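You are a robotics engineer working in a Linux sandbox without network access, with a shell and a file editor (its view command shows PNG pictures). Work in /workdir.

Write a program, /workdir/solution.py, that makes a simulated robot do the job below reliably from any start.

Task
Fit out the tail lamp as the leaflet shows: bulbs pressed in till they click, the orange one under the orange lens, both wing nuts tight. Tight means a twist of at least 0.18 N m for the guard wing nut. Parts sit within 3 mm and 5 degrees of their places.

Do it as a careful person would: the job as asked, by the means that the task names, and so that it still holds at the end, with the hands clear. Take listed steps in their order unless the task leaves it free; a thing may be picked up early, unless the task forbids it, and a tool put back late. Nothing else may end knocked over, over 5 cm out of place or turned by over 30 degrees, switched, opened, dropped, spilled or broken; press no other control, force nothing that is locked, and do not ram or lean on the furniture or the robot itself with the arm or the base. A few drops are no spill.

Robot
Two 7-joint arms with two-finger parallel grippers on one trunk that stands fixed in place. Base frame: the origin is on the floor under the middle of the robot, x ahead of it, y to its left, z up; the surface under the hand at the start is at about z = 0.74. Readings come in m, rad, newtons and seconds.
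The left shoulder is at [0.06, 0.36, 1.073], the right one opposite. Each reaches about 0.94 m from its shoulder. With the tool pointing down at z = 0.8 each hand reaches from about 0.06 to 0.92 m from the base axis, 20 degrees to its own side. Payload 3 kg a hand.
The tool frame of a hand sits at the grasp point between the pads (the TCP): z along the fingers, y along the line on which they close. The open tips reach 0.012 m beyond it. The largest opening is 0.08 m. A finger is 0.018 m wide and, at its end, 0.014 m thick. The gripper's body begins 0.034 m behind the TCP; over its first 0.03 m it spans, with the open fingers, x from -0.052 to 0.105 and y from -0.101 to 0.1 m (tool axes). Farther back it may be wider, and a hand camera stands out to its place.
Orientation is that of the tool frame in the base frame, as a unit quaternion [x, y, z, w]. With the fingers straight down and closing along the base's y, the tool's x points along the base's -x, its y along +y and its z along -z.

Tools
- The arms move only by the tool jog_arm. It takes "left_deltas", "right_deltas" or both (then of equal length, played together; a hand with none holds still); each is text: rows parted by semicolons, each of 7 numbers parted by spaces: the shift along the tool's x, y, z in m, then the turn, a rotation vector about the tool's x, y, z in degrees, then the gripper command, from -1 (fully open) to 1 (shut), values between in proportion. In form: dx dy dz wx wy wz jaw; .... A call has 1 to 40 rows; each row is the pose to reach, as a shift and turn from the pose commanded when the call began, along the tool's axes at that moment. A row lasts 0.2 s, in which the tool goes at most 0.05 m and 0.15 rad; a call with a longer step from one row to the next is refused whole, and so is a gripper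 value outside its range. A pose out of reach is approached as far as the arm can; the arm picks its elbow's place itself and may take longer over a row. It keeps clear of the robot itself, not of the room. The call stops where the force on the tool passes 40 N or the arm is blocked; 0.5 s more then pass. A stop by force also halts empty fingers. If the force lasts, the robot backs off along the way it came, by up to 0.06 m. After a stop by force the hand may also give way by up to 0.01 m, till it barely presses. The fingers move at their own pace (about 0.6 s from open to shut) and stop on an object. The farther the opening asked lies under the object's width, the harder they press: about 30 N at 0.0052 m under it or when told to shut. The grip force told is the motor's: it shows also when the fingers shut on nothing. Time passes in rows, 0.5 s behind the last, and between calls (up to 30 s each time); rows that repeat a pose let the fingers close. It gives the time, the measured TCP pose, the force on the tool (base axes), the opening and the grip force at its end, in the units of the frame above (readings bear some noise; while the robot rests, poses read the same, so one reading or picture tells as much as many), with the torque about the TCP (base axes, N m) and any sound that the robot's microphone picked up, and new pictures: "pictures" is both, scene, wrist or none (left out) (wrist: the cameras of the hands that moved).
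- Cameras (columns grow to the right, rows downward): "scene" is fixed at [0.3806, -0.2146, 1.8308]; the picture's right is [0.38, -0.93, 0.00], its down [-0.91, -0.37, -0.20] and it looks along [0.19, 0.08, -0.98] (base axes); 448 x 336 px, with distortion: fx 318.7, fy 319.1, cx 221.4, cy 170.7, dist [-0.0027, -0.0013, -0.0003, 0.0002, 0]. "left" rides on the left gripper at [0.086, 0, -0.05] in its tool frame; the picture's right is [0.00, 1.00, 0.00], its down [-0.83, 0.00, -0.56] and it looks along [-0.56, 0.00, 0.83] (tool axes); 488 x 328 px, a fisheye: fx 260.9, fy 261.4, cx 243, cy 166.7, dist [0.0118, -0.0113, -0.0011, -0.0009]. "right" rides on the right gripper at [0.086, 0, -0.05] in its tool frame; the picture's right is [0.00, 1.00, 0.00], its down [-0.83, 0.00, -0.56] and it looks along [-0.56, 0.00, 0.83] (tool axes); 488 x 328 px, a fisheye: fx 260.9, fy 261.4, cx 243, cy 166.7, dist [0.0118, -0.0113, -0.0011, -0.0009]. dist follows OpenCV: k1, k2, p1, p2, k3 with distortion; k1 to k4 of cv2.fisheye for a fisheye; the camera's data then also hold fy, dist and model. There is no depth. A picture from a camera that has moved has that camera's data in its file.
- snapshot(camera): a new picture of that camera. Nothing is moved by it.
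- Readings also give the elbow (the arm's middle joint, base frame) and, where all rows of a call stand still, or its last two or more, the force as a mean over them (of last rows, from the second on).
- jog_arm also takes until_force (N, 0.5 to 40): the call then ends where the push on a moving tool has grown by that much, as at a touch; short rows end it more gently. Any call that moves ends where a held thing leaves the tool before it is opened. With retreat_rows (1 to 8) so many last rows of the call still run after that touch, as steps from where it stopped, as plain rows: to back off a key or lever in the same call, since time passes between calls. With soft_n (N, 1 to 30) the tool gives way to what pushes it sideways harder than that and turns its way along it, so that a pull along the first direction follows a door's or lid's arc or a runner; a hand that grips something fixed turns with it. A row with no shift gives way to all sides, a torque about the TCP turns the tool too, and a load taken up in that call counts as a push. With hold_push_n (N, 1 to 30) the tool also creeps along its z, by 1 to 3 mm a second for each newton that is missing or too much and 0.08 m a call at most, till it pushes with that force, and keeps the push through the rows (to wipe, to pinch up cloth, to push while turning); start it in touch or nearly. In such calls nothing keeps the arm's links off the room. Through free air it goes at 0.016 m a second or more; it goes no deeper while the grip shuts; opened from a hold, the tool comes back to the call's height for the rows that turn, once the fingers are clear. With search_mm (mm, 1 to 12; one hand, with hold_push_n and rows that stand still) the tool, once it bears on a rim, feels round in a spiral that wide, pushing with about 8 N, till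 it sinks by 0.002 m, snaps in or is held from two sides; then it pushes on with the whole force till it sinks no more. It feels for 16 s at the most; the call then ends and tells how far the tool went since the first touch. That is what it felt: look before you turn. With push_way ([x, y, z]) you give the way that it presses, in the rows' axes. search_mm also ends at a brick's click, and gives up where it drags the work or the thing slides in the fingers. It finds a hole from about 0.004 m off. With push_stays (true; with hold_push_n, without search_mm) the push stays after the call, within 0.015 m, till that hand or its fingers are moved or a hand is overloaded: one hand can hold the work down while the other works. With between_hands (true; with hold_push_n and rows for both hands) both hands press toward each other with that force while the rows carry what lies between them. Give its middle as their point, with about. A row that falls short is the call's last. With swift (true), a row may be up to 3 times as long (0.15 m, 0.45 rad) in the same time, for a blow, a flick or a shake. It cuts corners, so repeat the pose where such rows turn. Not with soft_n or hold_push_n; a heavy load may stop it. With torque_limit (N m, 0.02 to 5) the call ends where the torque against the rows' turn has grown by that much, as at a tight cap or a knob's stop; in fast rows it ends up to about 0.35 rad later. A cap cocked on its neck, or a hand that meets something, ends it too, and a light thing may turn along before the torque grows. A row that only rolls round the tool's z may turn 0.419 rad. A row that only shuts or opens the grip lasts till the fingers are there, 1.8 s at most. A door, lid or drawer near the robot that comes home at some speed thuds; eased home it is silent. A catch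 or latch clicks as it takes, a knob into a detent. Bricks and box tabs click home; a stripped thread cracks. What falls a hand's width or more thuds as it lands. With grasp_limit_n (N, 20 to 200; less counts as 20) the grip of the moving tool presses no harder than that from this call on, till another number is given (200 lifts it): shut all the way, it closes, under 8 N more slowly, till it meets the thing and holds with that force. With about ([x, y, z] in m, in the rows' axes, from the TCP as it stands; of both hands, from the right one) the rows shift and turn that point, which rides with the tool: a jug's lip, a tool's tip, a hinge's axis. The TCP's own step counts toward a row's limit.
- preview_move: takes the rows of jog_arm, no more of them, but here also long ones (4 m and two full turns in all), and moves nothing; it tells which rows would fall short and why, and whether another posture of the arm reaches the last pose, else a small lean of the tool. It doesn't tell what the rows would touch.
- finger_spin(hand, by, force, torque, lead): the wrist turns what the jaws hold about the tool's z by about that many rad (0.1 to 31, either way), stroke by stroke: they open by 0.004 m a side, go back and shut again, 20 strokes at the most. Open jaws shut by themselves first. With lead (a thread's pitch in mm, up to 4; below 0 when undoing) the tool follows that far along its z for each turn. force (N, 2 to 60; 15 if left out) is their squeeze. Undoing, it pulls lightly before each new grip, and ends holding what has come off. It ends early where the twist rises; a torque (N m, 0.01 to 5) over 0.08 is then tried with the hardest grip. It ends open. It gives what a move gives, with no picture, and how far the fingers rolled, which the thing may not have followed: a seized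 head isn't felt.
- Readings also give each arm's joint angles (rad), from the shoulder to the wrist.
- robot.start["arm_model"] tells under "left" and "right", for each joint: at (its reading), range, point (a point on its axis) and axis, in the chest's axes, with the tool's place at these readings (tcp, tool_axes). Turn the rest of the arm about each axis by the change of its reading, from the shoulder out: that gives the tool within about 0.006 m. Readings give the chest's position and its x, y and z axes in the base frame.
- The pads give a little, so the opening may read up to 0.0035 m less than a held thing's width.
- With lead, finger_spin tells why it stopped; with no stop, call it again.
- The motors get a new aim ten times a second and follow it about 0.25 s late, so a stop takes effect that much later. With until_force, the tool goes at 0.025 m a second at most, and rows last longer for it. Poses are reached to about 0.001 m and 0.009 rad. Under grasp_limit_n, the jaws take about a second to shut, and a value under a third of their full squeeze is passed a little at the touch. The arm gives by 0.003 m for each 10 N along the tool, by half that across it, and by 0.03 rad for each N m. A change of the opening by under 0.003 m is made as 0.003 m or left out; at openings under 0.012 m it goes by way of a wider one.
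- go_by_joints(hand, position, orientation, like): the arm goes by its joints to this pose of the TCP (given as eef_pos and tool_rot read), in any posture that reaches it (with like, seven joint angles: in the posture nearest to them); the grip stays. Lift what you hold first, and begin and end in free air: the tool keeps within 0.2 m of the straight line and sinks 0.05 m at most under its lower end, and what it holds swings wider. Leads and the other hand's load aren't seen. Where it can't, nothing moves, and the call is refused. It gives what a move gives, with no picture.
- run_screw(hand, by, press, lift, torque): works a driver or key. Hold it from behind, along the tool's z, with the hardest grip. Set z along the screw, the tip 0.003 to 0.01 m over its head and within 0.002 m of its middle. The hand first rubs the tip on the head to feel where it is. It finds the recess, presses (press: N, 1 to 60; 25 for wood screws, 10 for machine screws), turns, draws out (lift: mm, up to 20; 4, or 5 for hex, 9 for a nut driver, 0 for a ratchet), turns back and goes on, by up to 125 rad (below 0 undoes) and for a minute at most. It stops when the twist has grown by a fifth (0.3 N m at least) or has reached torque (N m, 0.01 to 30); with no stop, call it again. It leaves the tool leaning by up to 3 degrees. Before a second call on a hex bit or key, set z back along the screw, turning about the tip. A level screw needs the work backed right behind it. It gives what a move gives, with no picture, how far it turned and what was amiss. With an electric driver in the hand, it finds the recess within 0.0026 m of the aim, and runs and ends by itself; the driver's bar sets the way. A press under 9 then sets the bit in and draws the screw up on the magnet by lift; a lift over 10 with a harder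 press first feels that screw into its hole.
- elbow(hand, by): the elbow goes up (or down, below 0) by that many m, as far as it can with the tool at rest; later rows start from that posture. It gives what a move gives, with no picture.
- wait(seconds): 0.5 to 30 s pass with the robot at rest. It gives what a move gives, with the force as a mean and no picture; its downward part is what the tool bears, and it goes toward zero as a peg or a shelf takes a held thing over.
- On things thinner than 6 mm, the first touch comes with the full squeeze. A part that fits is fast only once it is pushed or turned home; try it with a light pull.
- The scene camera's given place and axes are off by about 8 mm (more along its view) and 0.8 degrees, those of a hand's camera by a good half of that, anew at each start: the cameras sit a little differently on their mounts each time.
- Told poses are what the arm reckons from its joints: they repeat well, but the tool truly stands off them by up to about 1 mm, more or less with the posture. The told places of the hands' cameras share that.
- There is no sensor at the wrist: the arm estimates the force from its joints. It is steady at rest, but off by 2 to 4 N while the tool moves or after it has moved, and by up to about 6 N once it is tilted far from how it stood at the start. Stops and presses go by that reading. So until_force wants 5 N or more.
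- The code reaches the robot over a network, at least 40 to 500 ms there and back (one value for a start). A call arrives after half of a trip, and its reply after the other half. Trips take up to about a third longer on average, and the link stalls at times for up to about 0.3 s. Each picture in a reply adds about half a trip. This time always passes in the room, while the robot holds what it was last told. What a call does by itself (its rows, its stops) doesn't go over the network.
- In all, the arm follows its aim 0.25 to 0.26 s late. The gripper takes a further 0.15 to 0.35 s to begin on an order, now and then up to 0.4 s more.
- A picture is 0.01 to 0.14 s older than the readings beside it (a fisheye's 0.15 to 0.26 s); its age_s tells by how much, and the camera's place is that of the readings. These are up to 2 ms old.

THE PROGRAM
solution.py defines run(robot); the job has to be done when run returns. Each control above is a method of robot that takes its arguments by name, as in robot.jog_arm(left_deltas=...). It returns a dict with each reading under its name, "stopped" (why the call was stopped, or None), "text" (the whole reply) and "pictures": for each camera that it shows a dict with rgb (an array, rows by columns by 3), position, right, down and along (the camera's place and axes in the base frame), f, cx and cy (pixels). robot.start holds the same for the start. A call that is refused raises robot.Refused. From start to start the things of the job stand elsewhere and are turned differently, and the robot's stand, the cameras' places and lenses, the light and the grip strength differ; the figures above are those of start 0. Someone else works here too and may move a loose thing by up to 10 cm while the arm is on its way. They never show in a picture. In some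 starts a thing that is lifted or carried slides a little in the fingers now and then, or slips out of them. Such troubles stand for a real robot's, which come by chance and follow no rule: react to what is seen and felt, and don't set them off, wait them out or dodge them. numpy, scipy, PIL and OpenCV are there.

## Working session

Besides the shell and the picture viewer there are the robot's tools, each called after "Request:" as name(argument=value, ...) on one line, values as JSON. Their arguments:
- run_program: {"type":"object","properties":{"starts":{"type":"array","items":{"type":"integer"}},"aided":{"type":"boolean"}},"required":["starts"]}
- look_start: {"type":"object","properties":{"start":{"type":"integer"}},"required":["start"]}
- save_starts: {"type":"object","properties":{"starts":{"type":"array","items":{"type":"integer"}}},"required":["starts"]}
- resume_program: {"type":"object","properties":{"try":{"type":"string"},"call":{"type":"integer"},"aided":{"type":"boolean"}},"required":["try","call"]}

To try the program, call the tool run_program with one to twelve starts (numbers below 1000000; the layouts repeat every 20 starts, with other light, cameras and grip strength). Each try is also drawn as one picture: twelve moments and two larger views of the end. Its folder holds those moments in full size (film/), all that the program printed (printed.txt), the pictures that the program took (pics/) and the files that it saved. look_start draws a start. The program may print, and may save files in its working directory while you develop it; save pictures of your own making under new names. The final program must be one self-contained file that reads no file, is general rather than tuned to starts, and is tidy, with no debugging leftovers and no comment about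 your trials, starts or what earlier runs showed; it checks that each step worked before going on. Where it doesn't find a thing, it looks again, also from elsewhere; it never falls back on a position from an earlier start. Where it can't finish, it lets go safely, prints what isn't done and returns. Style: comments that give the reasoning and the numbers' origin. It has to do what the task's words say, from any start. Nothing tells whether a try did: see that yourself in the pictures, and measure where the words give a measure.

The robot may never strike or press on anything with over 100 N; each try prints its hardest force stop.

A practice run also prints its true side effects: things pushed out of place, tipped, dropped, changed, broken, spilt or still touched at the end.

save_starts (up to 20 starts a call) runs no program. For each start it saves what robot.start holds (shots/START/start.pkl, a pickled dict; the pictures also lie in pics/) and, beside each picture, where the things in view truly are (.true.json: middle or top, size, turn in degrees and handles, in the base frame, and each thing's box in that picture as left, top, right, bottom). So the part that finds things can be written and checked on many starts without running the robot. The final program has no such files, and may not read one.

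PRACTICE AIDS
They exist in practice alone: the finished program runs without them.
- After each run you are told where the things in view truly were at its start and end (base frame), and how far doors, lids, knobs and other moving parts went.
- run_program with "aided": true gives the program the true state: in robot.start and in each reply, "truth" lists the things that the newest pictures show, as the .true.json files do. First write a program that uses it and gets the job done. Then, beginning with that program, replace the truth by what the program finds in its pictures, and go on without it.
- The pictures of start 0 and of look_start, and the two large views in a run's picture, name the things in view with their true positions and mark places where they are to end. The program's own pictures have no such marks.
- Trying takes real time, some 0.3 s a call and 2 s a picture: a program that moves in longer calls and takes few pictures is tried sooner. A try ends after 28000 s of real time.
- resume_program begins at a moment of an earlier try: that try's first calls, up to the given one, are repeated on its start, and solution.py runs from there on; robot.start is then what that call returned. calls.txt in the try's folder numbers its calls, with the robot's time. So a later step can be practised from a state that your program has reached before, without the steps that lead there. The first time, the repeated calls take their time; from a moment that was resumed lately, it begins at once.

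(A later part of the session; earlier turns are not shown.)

View /tmp/stop58.png

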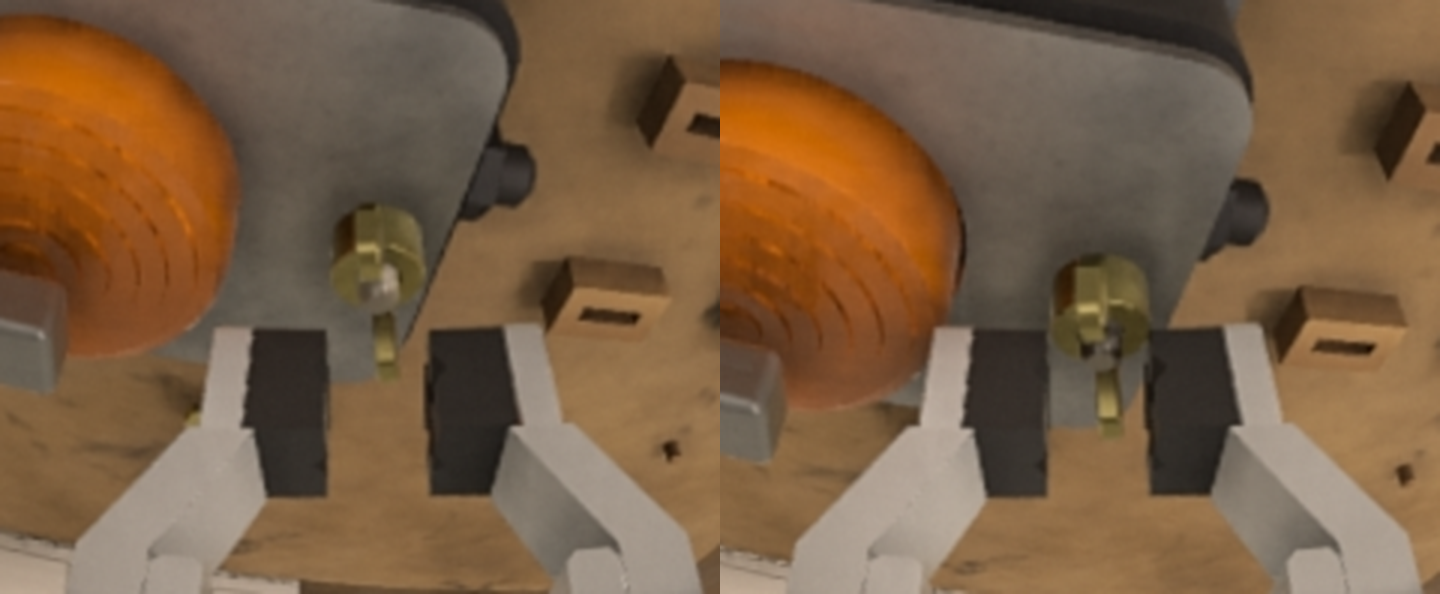

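```bash
cd /workdir && cmp solution.py runs/050_start73/solution.py && echo "clean build in place" && ls -d runs/*_start{66,68,72,74,75,76,77,78} 2>/dev/null
```

```text
clean build in place
```

Request:
run_program(starts=[66,68,72,74,75,76,77,78])

```text
start 66: the program ran to its end; ended at 1359 s after 794 calls; force stops 0; side effects: none; picture: runs/064_start66/film.png
truly, at the start (base frame, m): lamp guard middle [0.82, 0.02, 0.771], turned -90.0 degrees; reflector bowl middle [0.564, -0.237, 0.763], turned -5.0 degrees; orange lens middle [0.715, -0.03, 0.767], turned -90.0 degrees; reflector bowl middle [0.57, -0.342, 0.763], turned 167.0 degrees; red lens middle [0.715, 0.17, 0.767], turned -90.0 degrees; reflector bowl middle [0.784, -0.292, 0.763], turned -42.0 degrees; red lens middle [0.715, -0.13, 0.767], turned -90.0 degrees; reflector bowl middle [0.67, -0.308, 0.763], turned 35.0 degrees; white lens middle [0.715, 0.07, 0.767], turned -90.0 degrees; orange bulb middle [0.493, 0.349, 0.75], turned 116.0 degrees; clear bulb middle [0.619, 0.292, 0.762], turned 129.0 degrees; clear bulb middle [0.503, 0.2, 0.75], turned -7.0 degrees; clear bulb middle [0.586, 0.385, 0.762], turned -159.0 degrees; guard wing nut middle [0.69, 0.279, 0.759], turned -11.0 degrees; guard wing nut middle [0.69, 0.366, 0.759], turned 87.0 degrees; tail lamp housing middle [0.599, 0.026, 0.782], turned -90.0 degrees
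truly, at the end (base frame, m): lamp guard middle [0.603, 0.021, 0.814], turned -90.0 degrees; orange lens middle [0.603, 0.147, 0.801], turned -119.0 degrees; red lens middle [0.603, 0.063, 0.801], turned -91.0 degrees; red lens middle [0.603, -0.021, 0.801], turned -79.0 degrees; white lens middle [0.602, -0.104, 0.801], turned -90.0 degrees; guard wing nut middle [0.603, -0.155, 0.807], turned 93.0 degrees; guard wing nut middle [0.603, 0.197, 0.807], turned -111.0 degrees
The lamp is fitted out.

start 68: the program ran to its end; ended at 1546 s after 933 calls; force stops 2, the hardest at 40 N; side effects: none; picture: runs/064_start68/film.png
truly, at the start (base frame, m): lamp guard middle [0.82, 0.02, 0.771], turned -90.0 degrees; reflector bowl middle [0.502, -0.323, 0.751], turned -162.0 degrees; orange lens middle [0.715, -0.03, 0.767], turned -90.0 degrees; reflector bowl middle [0.602, -0.336, 0.763], turned -146.0 degrees; red lens middle [0.715, 0.17, 0.767], turned -90.0 degrees; reflector bowl middle [0.73, -0.221, 0.763], turned -175.0 degrees; red lens middle [0.715, -0.13, 0.767], turned -90.0 degrees; reflector bowl middle [0.714, -0.365, 0.763], turned -115.0 degrees; white lens middle [0.715, 0.07, 0.767], turned -90.0 degrees; orange bulb middle [0.653, 0.358, 0.762], turned -43.0 degrees; clear bulb middle [0.596, 0.389, 0.762], turned -151.0 degrees; clear bulb middle [0.512, -0.031, 0.75], turned 21.0 degrees; clear bulb middle [0.5, 0.339, 0.75], turned 131.0 degrees; guard wing nut middle [0.786, 0.27, 0.759], turned 115.0 degrees; guard wing nut middle [0.709, 0.312, 0.759], turned -163.0 degrees; tail lamp housing middle [0.599, 0.026, 0.782], turned -90.0 degrees
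truly, at the end (base frame, m): lamp guard middle [0.602, 0.019, 0.814], turned -90.0 degrees; orange lens middle [0.603, 0.146, 0.801], turned -113.0 degrees; red lens middle [0.602, 0.062, 0.801], turned -89.0 degrees; red lens middle [0.602, -0.022, 0.801], turned -82.0 degrees; white lens middle [0.602, -0.106, 0.801], turned -96.0 degrees; guard wing nut middle [0.602, -0.156, 0.807], turned 88.0 degrees; guard wing nut middle [0.603, 0.196, 0.807], turned -132.0 degrees
Trouble: the red lens slipped out of the right hand.
The lamp is fitted out.

start 72: the program ran to its end; ended at 1534 s after 842 calls; force stops 0; side effects: none; picture: runs/064_start72/film.png
truly, at the start (base frame, m): lamp guard middle [0.87, -0.08, 0.771], turned -90.0 degrees; reflector bowl middle [0.596, -0.338, 0.763], turned -64.0 degrees; orange lens middle [0.765, -0.13, 0.767], turned -90.0 degrees; reflector bowl middle [0.573, -0.478, 0.758], turned 138.0 degrees; red lens middle [0.765, 0.07, 0.767], turned -90.0 degrees; reflector bowl middle [0.801, -0.485, 0.762], turned 32.0 degrees; red lens middle [0.765, -0.23, 0.767], turned -90.0 degrees; reflector bowl middle [0.846, -0.34, 0.763], turned 60.0 degrees; white lens middle [0.765, -0.03, 0.767], turned -90.0 degrees; orange bulb middle [0.579, 0.315, 0.756], turned 153.0 degrees; clear bulb middle [0.561, 0.028, 0.75], turned -95.0 degrees; clear bulb middle [0.568, 0.269, 0.75], turned -31.0 degrees; clear bulb middle [0.586, 0.217, 0.757], turned -155.0 degrees; guard wing nut middle [0.738, 0.212, 0.759], turned -56.0 degrees; guard wing nut middle [0.872, 0.225, 0.759], turned 23.0 degrees; tail lamp housing middle [0.649, -0.074, 0.782], turned -90.0 degrees
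truly, at the end (base frame, m): lamp guard middle [0.653, -0.079, 0.814], turned -90.0 degrees; orange lens middle [0.654, 0.047, 0.801], turned -77.0 degrees; red lens middle [0.654, -0.121, 0.801], turned -90.0 degrees; red lens middle [0.654, -0.037, 0.801], turned -89.0 degrees; white lens middle [0.653, -0.205, 0.801], turned -90.0 degrees; guard wing nut middle [0.654, 0.097, 0.807], turned 57.0 degrees; guard wing nut middle [0.653, -0.255, 0.807], turned 90.0 degrees
The lamp is fitted out.

start 74: the program ran to its end; ended at 1540 s after 962 calls; force stops 0; side effects: none; picture: runs/064_start74/film.png
truly, at the start (base frame, m): lamp guard middle [0.77, -0.03, 0.771], turned -90.0 degrees; reflector bowl middle [0.478, -0.284, 0.758], turned -14.0 degrees; orange lens middle [0.665, -0.08, 0.767], turned -90.0 degrees; reflector bowl middle [0.468, -0.398, 0.757], turned 2.0 degrees; red lens middle [0.665, 0.12, 0.767], turned -90.0 degrees; reflector bowl middle [0.619, -0.403, 0.763], turned -103.0 degrees; red lens middle [0.665, -0.18, 0.767], turned -90.0 degrees; reflector bowl middle [0.751, -0.28, 0.763], turned -29.0 degrees; white lens middle [0.665, 0.02, 0.767], turned -90.0 degrees; orange bulb middle [0.468, -0.02, 0.75], turned -56.0 degrees; clear bulb middle [0.471, 0.362, 0.75], turned -166.0 degrees; clear bulb middle [0.56, 0.288, 0.762], turned -171.0 degrees; clear bulb middle [0.529, 0.339, 0.762], turned 179.0 degrees; guard wing nut middle [0.622, 0.337, 0.759], turned 127.0 degrees; guard wing nut middle [0.641, 0.272, 0.759], turned 19.0 degrees; tail lamp housing middle [0.549, -0.024, 0.782], turned -90.0 degrees
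truly, at the end (base frame, m): lamp guard middle [0.552, -0.03, 0.814], turned -90.0 degrees; orange lens middle [0.552, 0.096, 0.801], turned -107.0 degrees; red lens middle [0.552, -0.072, 0.801], turned -90.0 degrees; red lens middle [0.552, 0.012, 0.801], turned -87.0 degrees; white lens middle [0.553, -0.155, 0.801], turned -93.0 degrees; guard wing nut middle [0.552, 0.146, 0.807], turned -119.0 degrees; guard wing nut middle [0.553, -0.206, 0.807], turned 95.0 degrees
Trouble: the bulb sits askew in the hand.
Trouble: the orange lens slipped out of the right hand.
The lamp is fitted out.

start 75: the program ran to its end; ended at 1497 s after 909 calls; force stops 0; side effects: none; picture: runs/064_start75/film.png
truly, at the start (base frame, m): lamp guard middle [0.77, -0.03, 0.771], turned -90.0 degrees; reflector bowl middle [0.453, -0.33, 0.751], turned -56.0 degrees; orange lens middle [0.665, -0.08, 0.767], turned -90.0 degrees; reflector bowl middle [0.555, -0.406, 0.763], turned 16.0 degrees; red lens middle [0.675, 0.149, 0.767], turned 5.0 degrees; reflector bowl middle [0.777, -0.283, 0.763], turned 129.0 degrees; red lens middle [0.665, -0.18, 0.767], turned -90.0 degrees; reflector bowl middle [0.656, -0.37, 0.763], turned 0.0 degrees; white lens middle [0.665, 0.02, 0.767], turned -90.0 degrees; orange bulb middle [0.462, 0.22, 0.75], turned 66.0 degrees; clear bulb middle [0.485, 0.263, 0.757], turned -162.0 degrees; clear bulb middle [0.563, 0.203, 0.762], turned -34.0 degrees; clear bulb middle [0.587, 0.244, 0.762], turned -47.0 degrees; guard wing nut middle [0.709, 0.355, 0.759], turned 138.0 degrees; guard wing nut middle [0.702, 0.303, 0.759], turned 55.0 degrees; tail lamp housing middle [0.549, -0.024, 0.782], turned -90.0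 degrees
truly, at the end (base frame, m): lamp guard middle [0.553, -0.03, 0.814], turned -90.0 degrees; orange lens middle [0.553, 0.095, 0.801], turned -117.0 degrees; red lens middle [0.554, 0.012, 0.801], turned 0.0 degrees; red lens middle [0.553, -0.072, 0.801], turned -83.0 degrees; white lens middle [0.553, -0.156, 0.801], turned -106.0 degrees; guard wing nut middle [0.553, -0.206, 0.807], turned -78.0 degrees; guard wing nut middle [0.553, 0.146, 0.807], turned -135.0 degrees
The lamp is fitted out.

start 76: the program ran to its end; ended at 1568 s after 896 calls; force stops 0; side effects: none; picture: runs/064_start76/film.png
truly, at the start (base frame, m): lamp guard middle [0.77, -0.03, 0.771], turned -90.0 degrees; reflector bowl middle [0.519, -0.28, 0.763], turned -165.0 degrees; orange lens middle [0.665, -0.08, 0.767], turned -90.0 degrees; reflector bowl middle [0.478, -0.421, 0.758], turned 165.0 degrees; red lens middle [0.665, 0.12, 0.767], turned -90.0 degrees; reflector bowl middle [0.635, -0.28, 0.763], turned -90.0 degrees; red lens middle [0.665, -0.18, 0.767], turned -90.0 degrees; reflector bowl middle [0.67, -0.37, 0.763], turned -157.0 degrees; white lens middle [0.665, 0.02, 0.767], turned -90.0 degrees; orange bulb middle [0.458, 0.165, 0.75], turned 54.0 degrees; clear bulb middle [0.535, 0.329, 0.762], turned -94.0 degrees; clear bulb middle [0.574, 0.234, 0.762], turned -26.0 degrees; clear bulb middle [0.478, 0.241, 0.75], turned 120.0 degrees; guard wing nut middle [0.618, 0.379, 0.749], turned -72.0 degrees; guard wing nut middle [0.785, 0.256, 0.759], turned 49.0 degrees; tail lamp housing middle [0.549, -0.024, 0.782], turned -90.0 degrees
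truly, at the end (base frame, m): lamp guard middle [0.553, -0.03, 0.814], turned -90.0 degrees; orange lens middle [0.554, 0.096, 0.801], turned -108.0 degrees; red lens middle [0.553, -0.072, 0.801], turned -103.0 degrees; red lens middle [0.552, 0.012, 0.801], turned -85.0 degrees; white lens middle [0.553, -0.155, 0.801], turned -88.0 degrees; guard wing nut middle [0.552, -0.205, 0.807], turned 89.0 degrees; guard wing nut middle [0.553, 0.147, 0.807], turned -120.0 degrees
The lamp is fitted out.

start 77: the program ran to its end; ended at 1617 s after 910 calls; force stops 0; side effects: none; picture: runs/064_start77/film.png
truly, at the start (base frame, m): lamp guard middle [0.87, -0.03, 0.771], turned -90.0 degrees; reflector bowl middle [0.561, -0.296, 0.751], turned 161.0 degrees; orange lens middle [0.765, -0.08, 0.767], turned -90.0 degrees; reflector bowl middle [0.699, -0.435, 0.762], turned -9.0 degrees; red lens middle [0.765, 0.12, 0.767], turned -90.0 degrees; reflector bowl middle [0.848, -0.333, 0.763], turned -71.0 degrees; red lens middle [0.765, -0.18, 0.767], turned -90.0 degrees; reflector bowl middle [0.734, -0.335, 0.763], turned -44.0 degrees; white lens middle [0.765, 0.02, 0.767], turned -90.0 degrees; orange bulb middle [0.63, 0.309, 0.762], turned -92.0 degrees; clear bulb middle [0.666, 0.272, 0.762], turned -45.0 degrees; clear bulb middle [0.536, 0.233, 0.75], turned -16.0 degrees; clear bulb middle [0.667, 0.316, 0.762], turned 163.0 degrees; guard wing nut middle [0.753, 0.273, 0.759], turned 16.0 degrees; guard wing nut middle [0.718, 0.37, 0.758], turned 158.0 degrees; tail lamp housing middle [0.649, -0.024, 0.782], turned -90.0 degrees
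truly, at the end (base frame, m): lamp guard middle [0.653, -0.03, 0.814], turned -90.0 degrees; orange lens middle [0.654, 0.096, 0.801], turned -79.0 degrees; red lens middle [0.654, -0.072, 0.801], turned -89.0 degrees; red lens middle [0.654, 0.012, 0.801], turned -87.0 degrees; white lens middle [0.653, -0.156, 0.801], turned -99.0 degrees; guard wing nut middle [0.653, -0.206, 0.807], turned 89.0 degrees; guard wing nut middle [0.654, 0.146, 0.807], turned 42.0 degrees
Trouble: the grip on the white lens reads 52.0 mm.
The lamp is fitted out.

start 78: the program ran to its end; ended at 1319 s after 831 calls; force stops 0; side effects: none; picture: runs/064_start78/film.png
truly, at the start (base frame, m): lamp guard middle [0.77, -0.03, 0.771], turned -90.0 degrees; reflector bowl middle [0.545, -0.28, 0.763], turned -90.0 degrees; orange lens middle [0.665, -0.08, 0.767], turned -90.0 degrees; reflector bowl middle [0.542, -0.408, 0.763], turned 79.0 degrees; red lens middle [0.665, 0.12, 0.767], turned -90.0 degrees; reflector bowl middle [0.661, -0.293, 0.763], turned 171.0 degrees; red lens middle [0.665, -0.18, 0.767], turned -90.0 degrees; reflector bowl middle [0.715, -0.413, 0.763], turned 24.0 degrees; white lens middle [0.665, 0.02, 0.767], turned -90.0 degrees; orange bulb middle [0.46, -0.014, 0.75], turned -173.0 degrees; clear bulb middle [0.499, 0.282, 0.762], turned 119.0 degrees; clear bulb middle [0.527, 0.249, 0.762], turned 113.0 degrees; clear bulb middle [0.568, 0.332, 0.762], turned -171.0 degrees; guard wing nut middle [0.729, 0.261, 0.759], turned 51.0 degrees; guard wing nut middle [0.775, 0.208, 0.759], turned -56.0 degrees; tail lamp housing middle [0.549, -0.024, 0.782], turned -90.0 degrees
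truly, at the end (base frame, m): lamp guard middle [0.553, -0.029, 0.814], turned -90.0 degrees; orange lens middle [0.554, 0.096, 0.801], turned -119.0 degrees; red lens middle [0.553, -0.071, 0.801], turned -98.0 degrees; red lens middle [0.554, 0.013, 0.801], turned -81.0 degrees; white lens middle [0.553, -0.155, 0.801], turned -99.0 degrees; guard wing nut middle [0.553, -0.205, 0.807], turned 89.0 degrees; guard wing nut middle [0.553, 0.147, 0.807], turned -117.0 degrees
The lamp is fitted out.
```

```bash
cd /workdir && cmp solution.py runs/064_start78/solution.py && cmp solution.py dev/solution_048.py && echo "solution.py is the tested build" && for d in runs/048_start* runs/050_start* runs/064_start*; do cmp -s solution.py $d/solution.py && echo "$d: $(tr '\n' ' ' < $d/printed.txt)"; done
```

```text
solution.py is the tested build
runs/048_start59: The lamp is fitted out. 
runs/048_start60: Trouble: the grip on the wing nut reads 15.6 mm. The lamp is fitted out. 
runs/048_start61: Trouble: the bowl slipped out of the right hand. The lamp is fitted out. 
runs/048_start62: The lamp is fitted out. 
runs/048_start63: The lamp is fitted out. 
runs/048_start64: The lamp is fitted out. 
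runs/050_start65: The lamp is fitted out. 
runs/050_start67: Trouble: the bowl is no longer where it was seen. The lamp is fitted out. 
runs/050_start69: The lamp is fitted out. 
runs/050_start70: The lamp is fitted out. 
runs/050_start71: Trouble: the bowl is no longer where it was seen. Trouble: the orange lens is not seen in its seat. The lamp is fitted out. 
runs/050_start73: Trouble: the bulb's blade can't be made out. The lamp is fitted out. 
runs/064_start66: The lamp is fitted out. 
runs/064_start68: Trouble: the red lens slipped out of the right hand. The lamp is fitted out. 
runs/064_start72: The lamp is fitted out. 
runs/064_start74: Trouble: the bulb sits askew in the hand. Trouble: the orange lens slipped out of the right hand. The lamp is fitted out. 
runs/064_start75: The lamp is fitted out. 
runs/064_start76: The lamp is fitted out. 
runs/064_start77: Trouble: the grip on the white lens reads 52.0 mm. The lamp is fitted out. 
runs/064_start78: The lamp is fitted out. 
```

View /workdir/runs/064_start68/film.png

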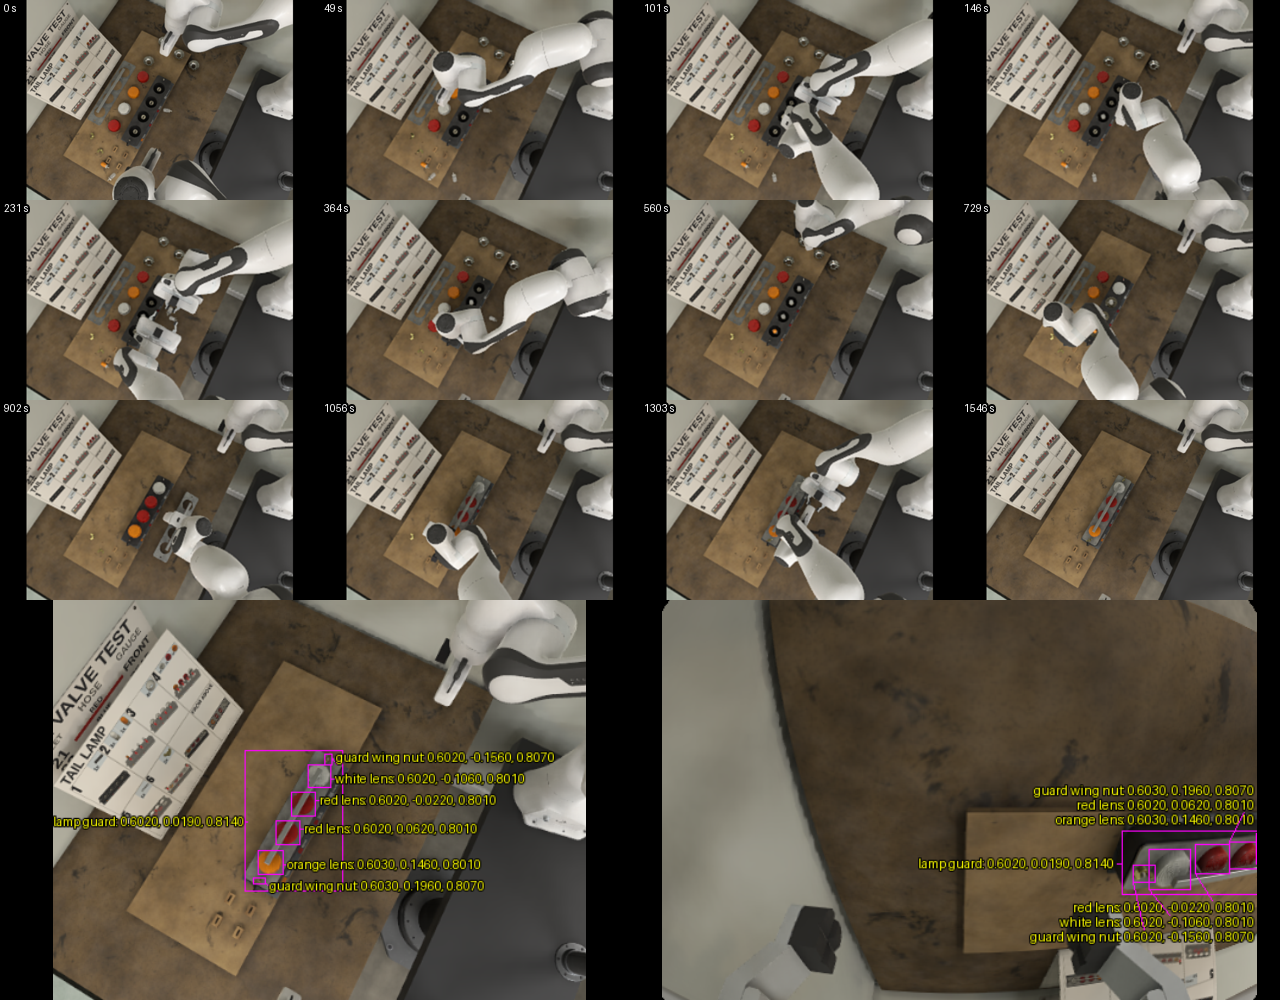

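View /workdir/runs/064_start74/film.png

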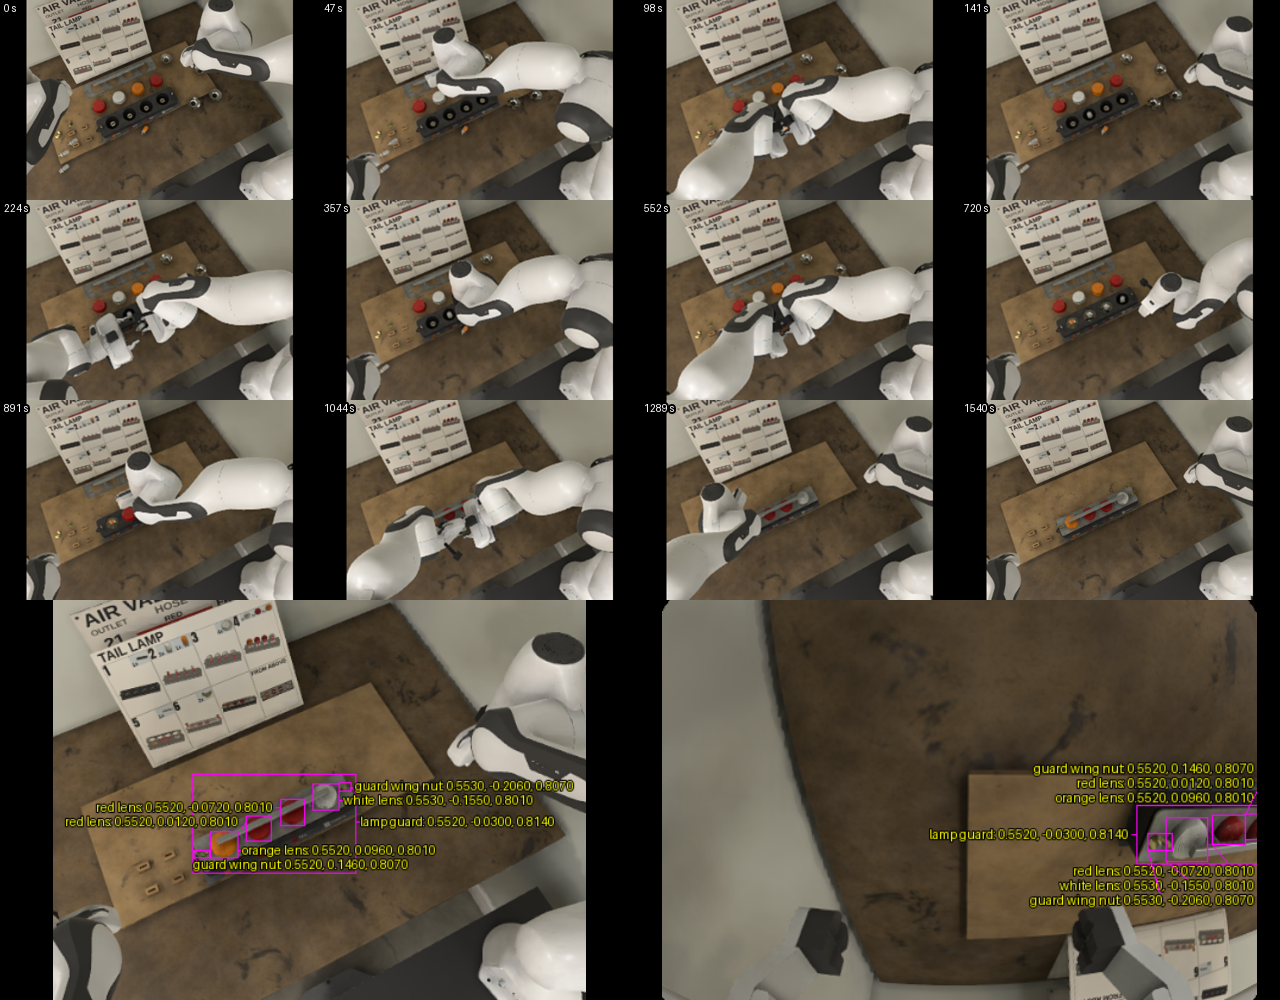

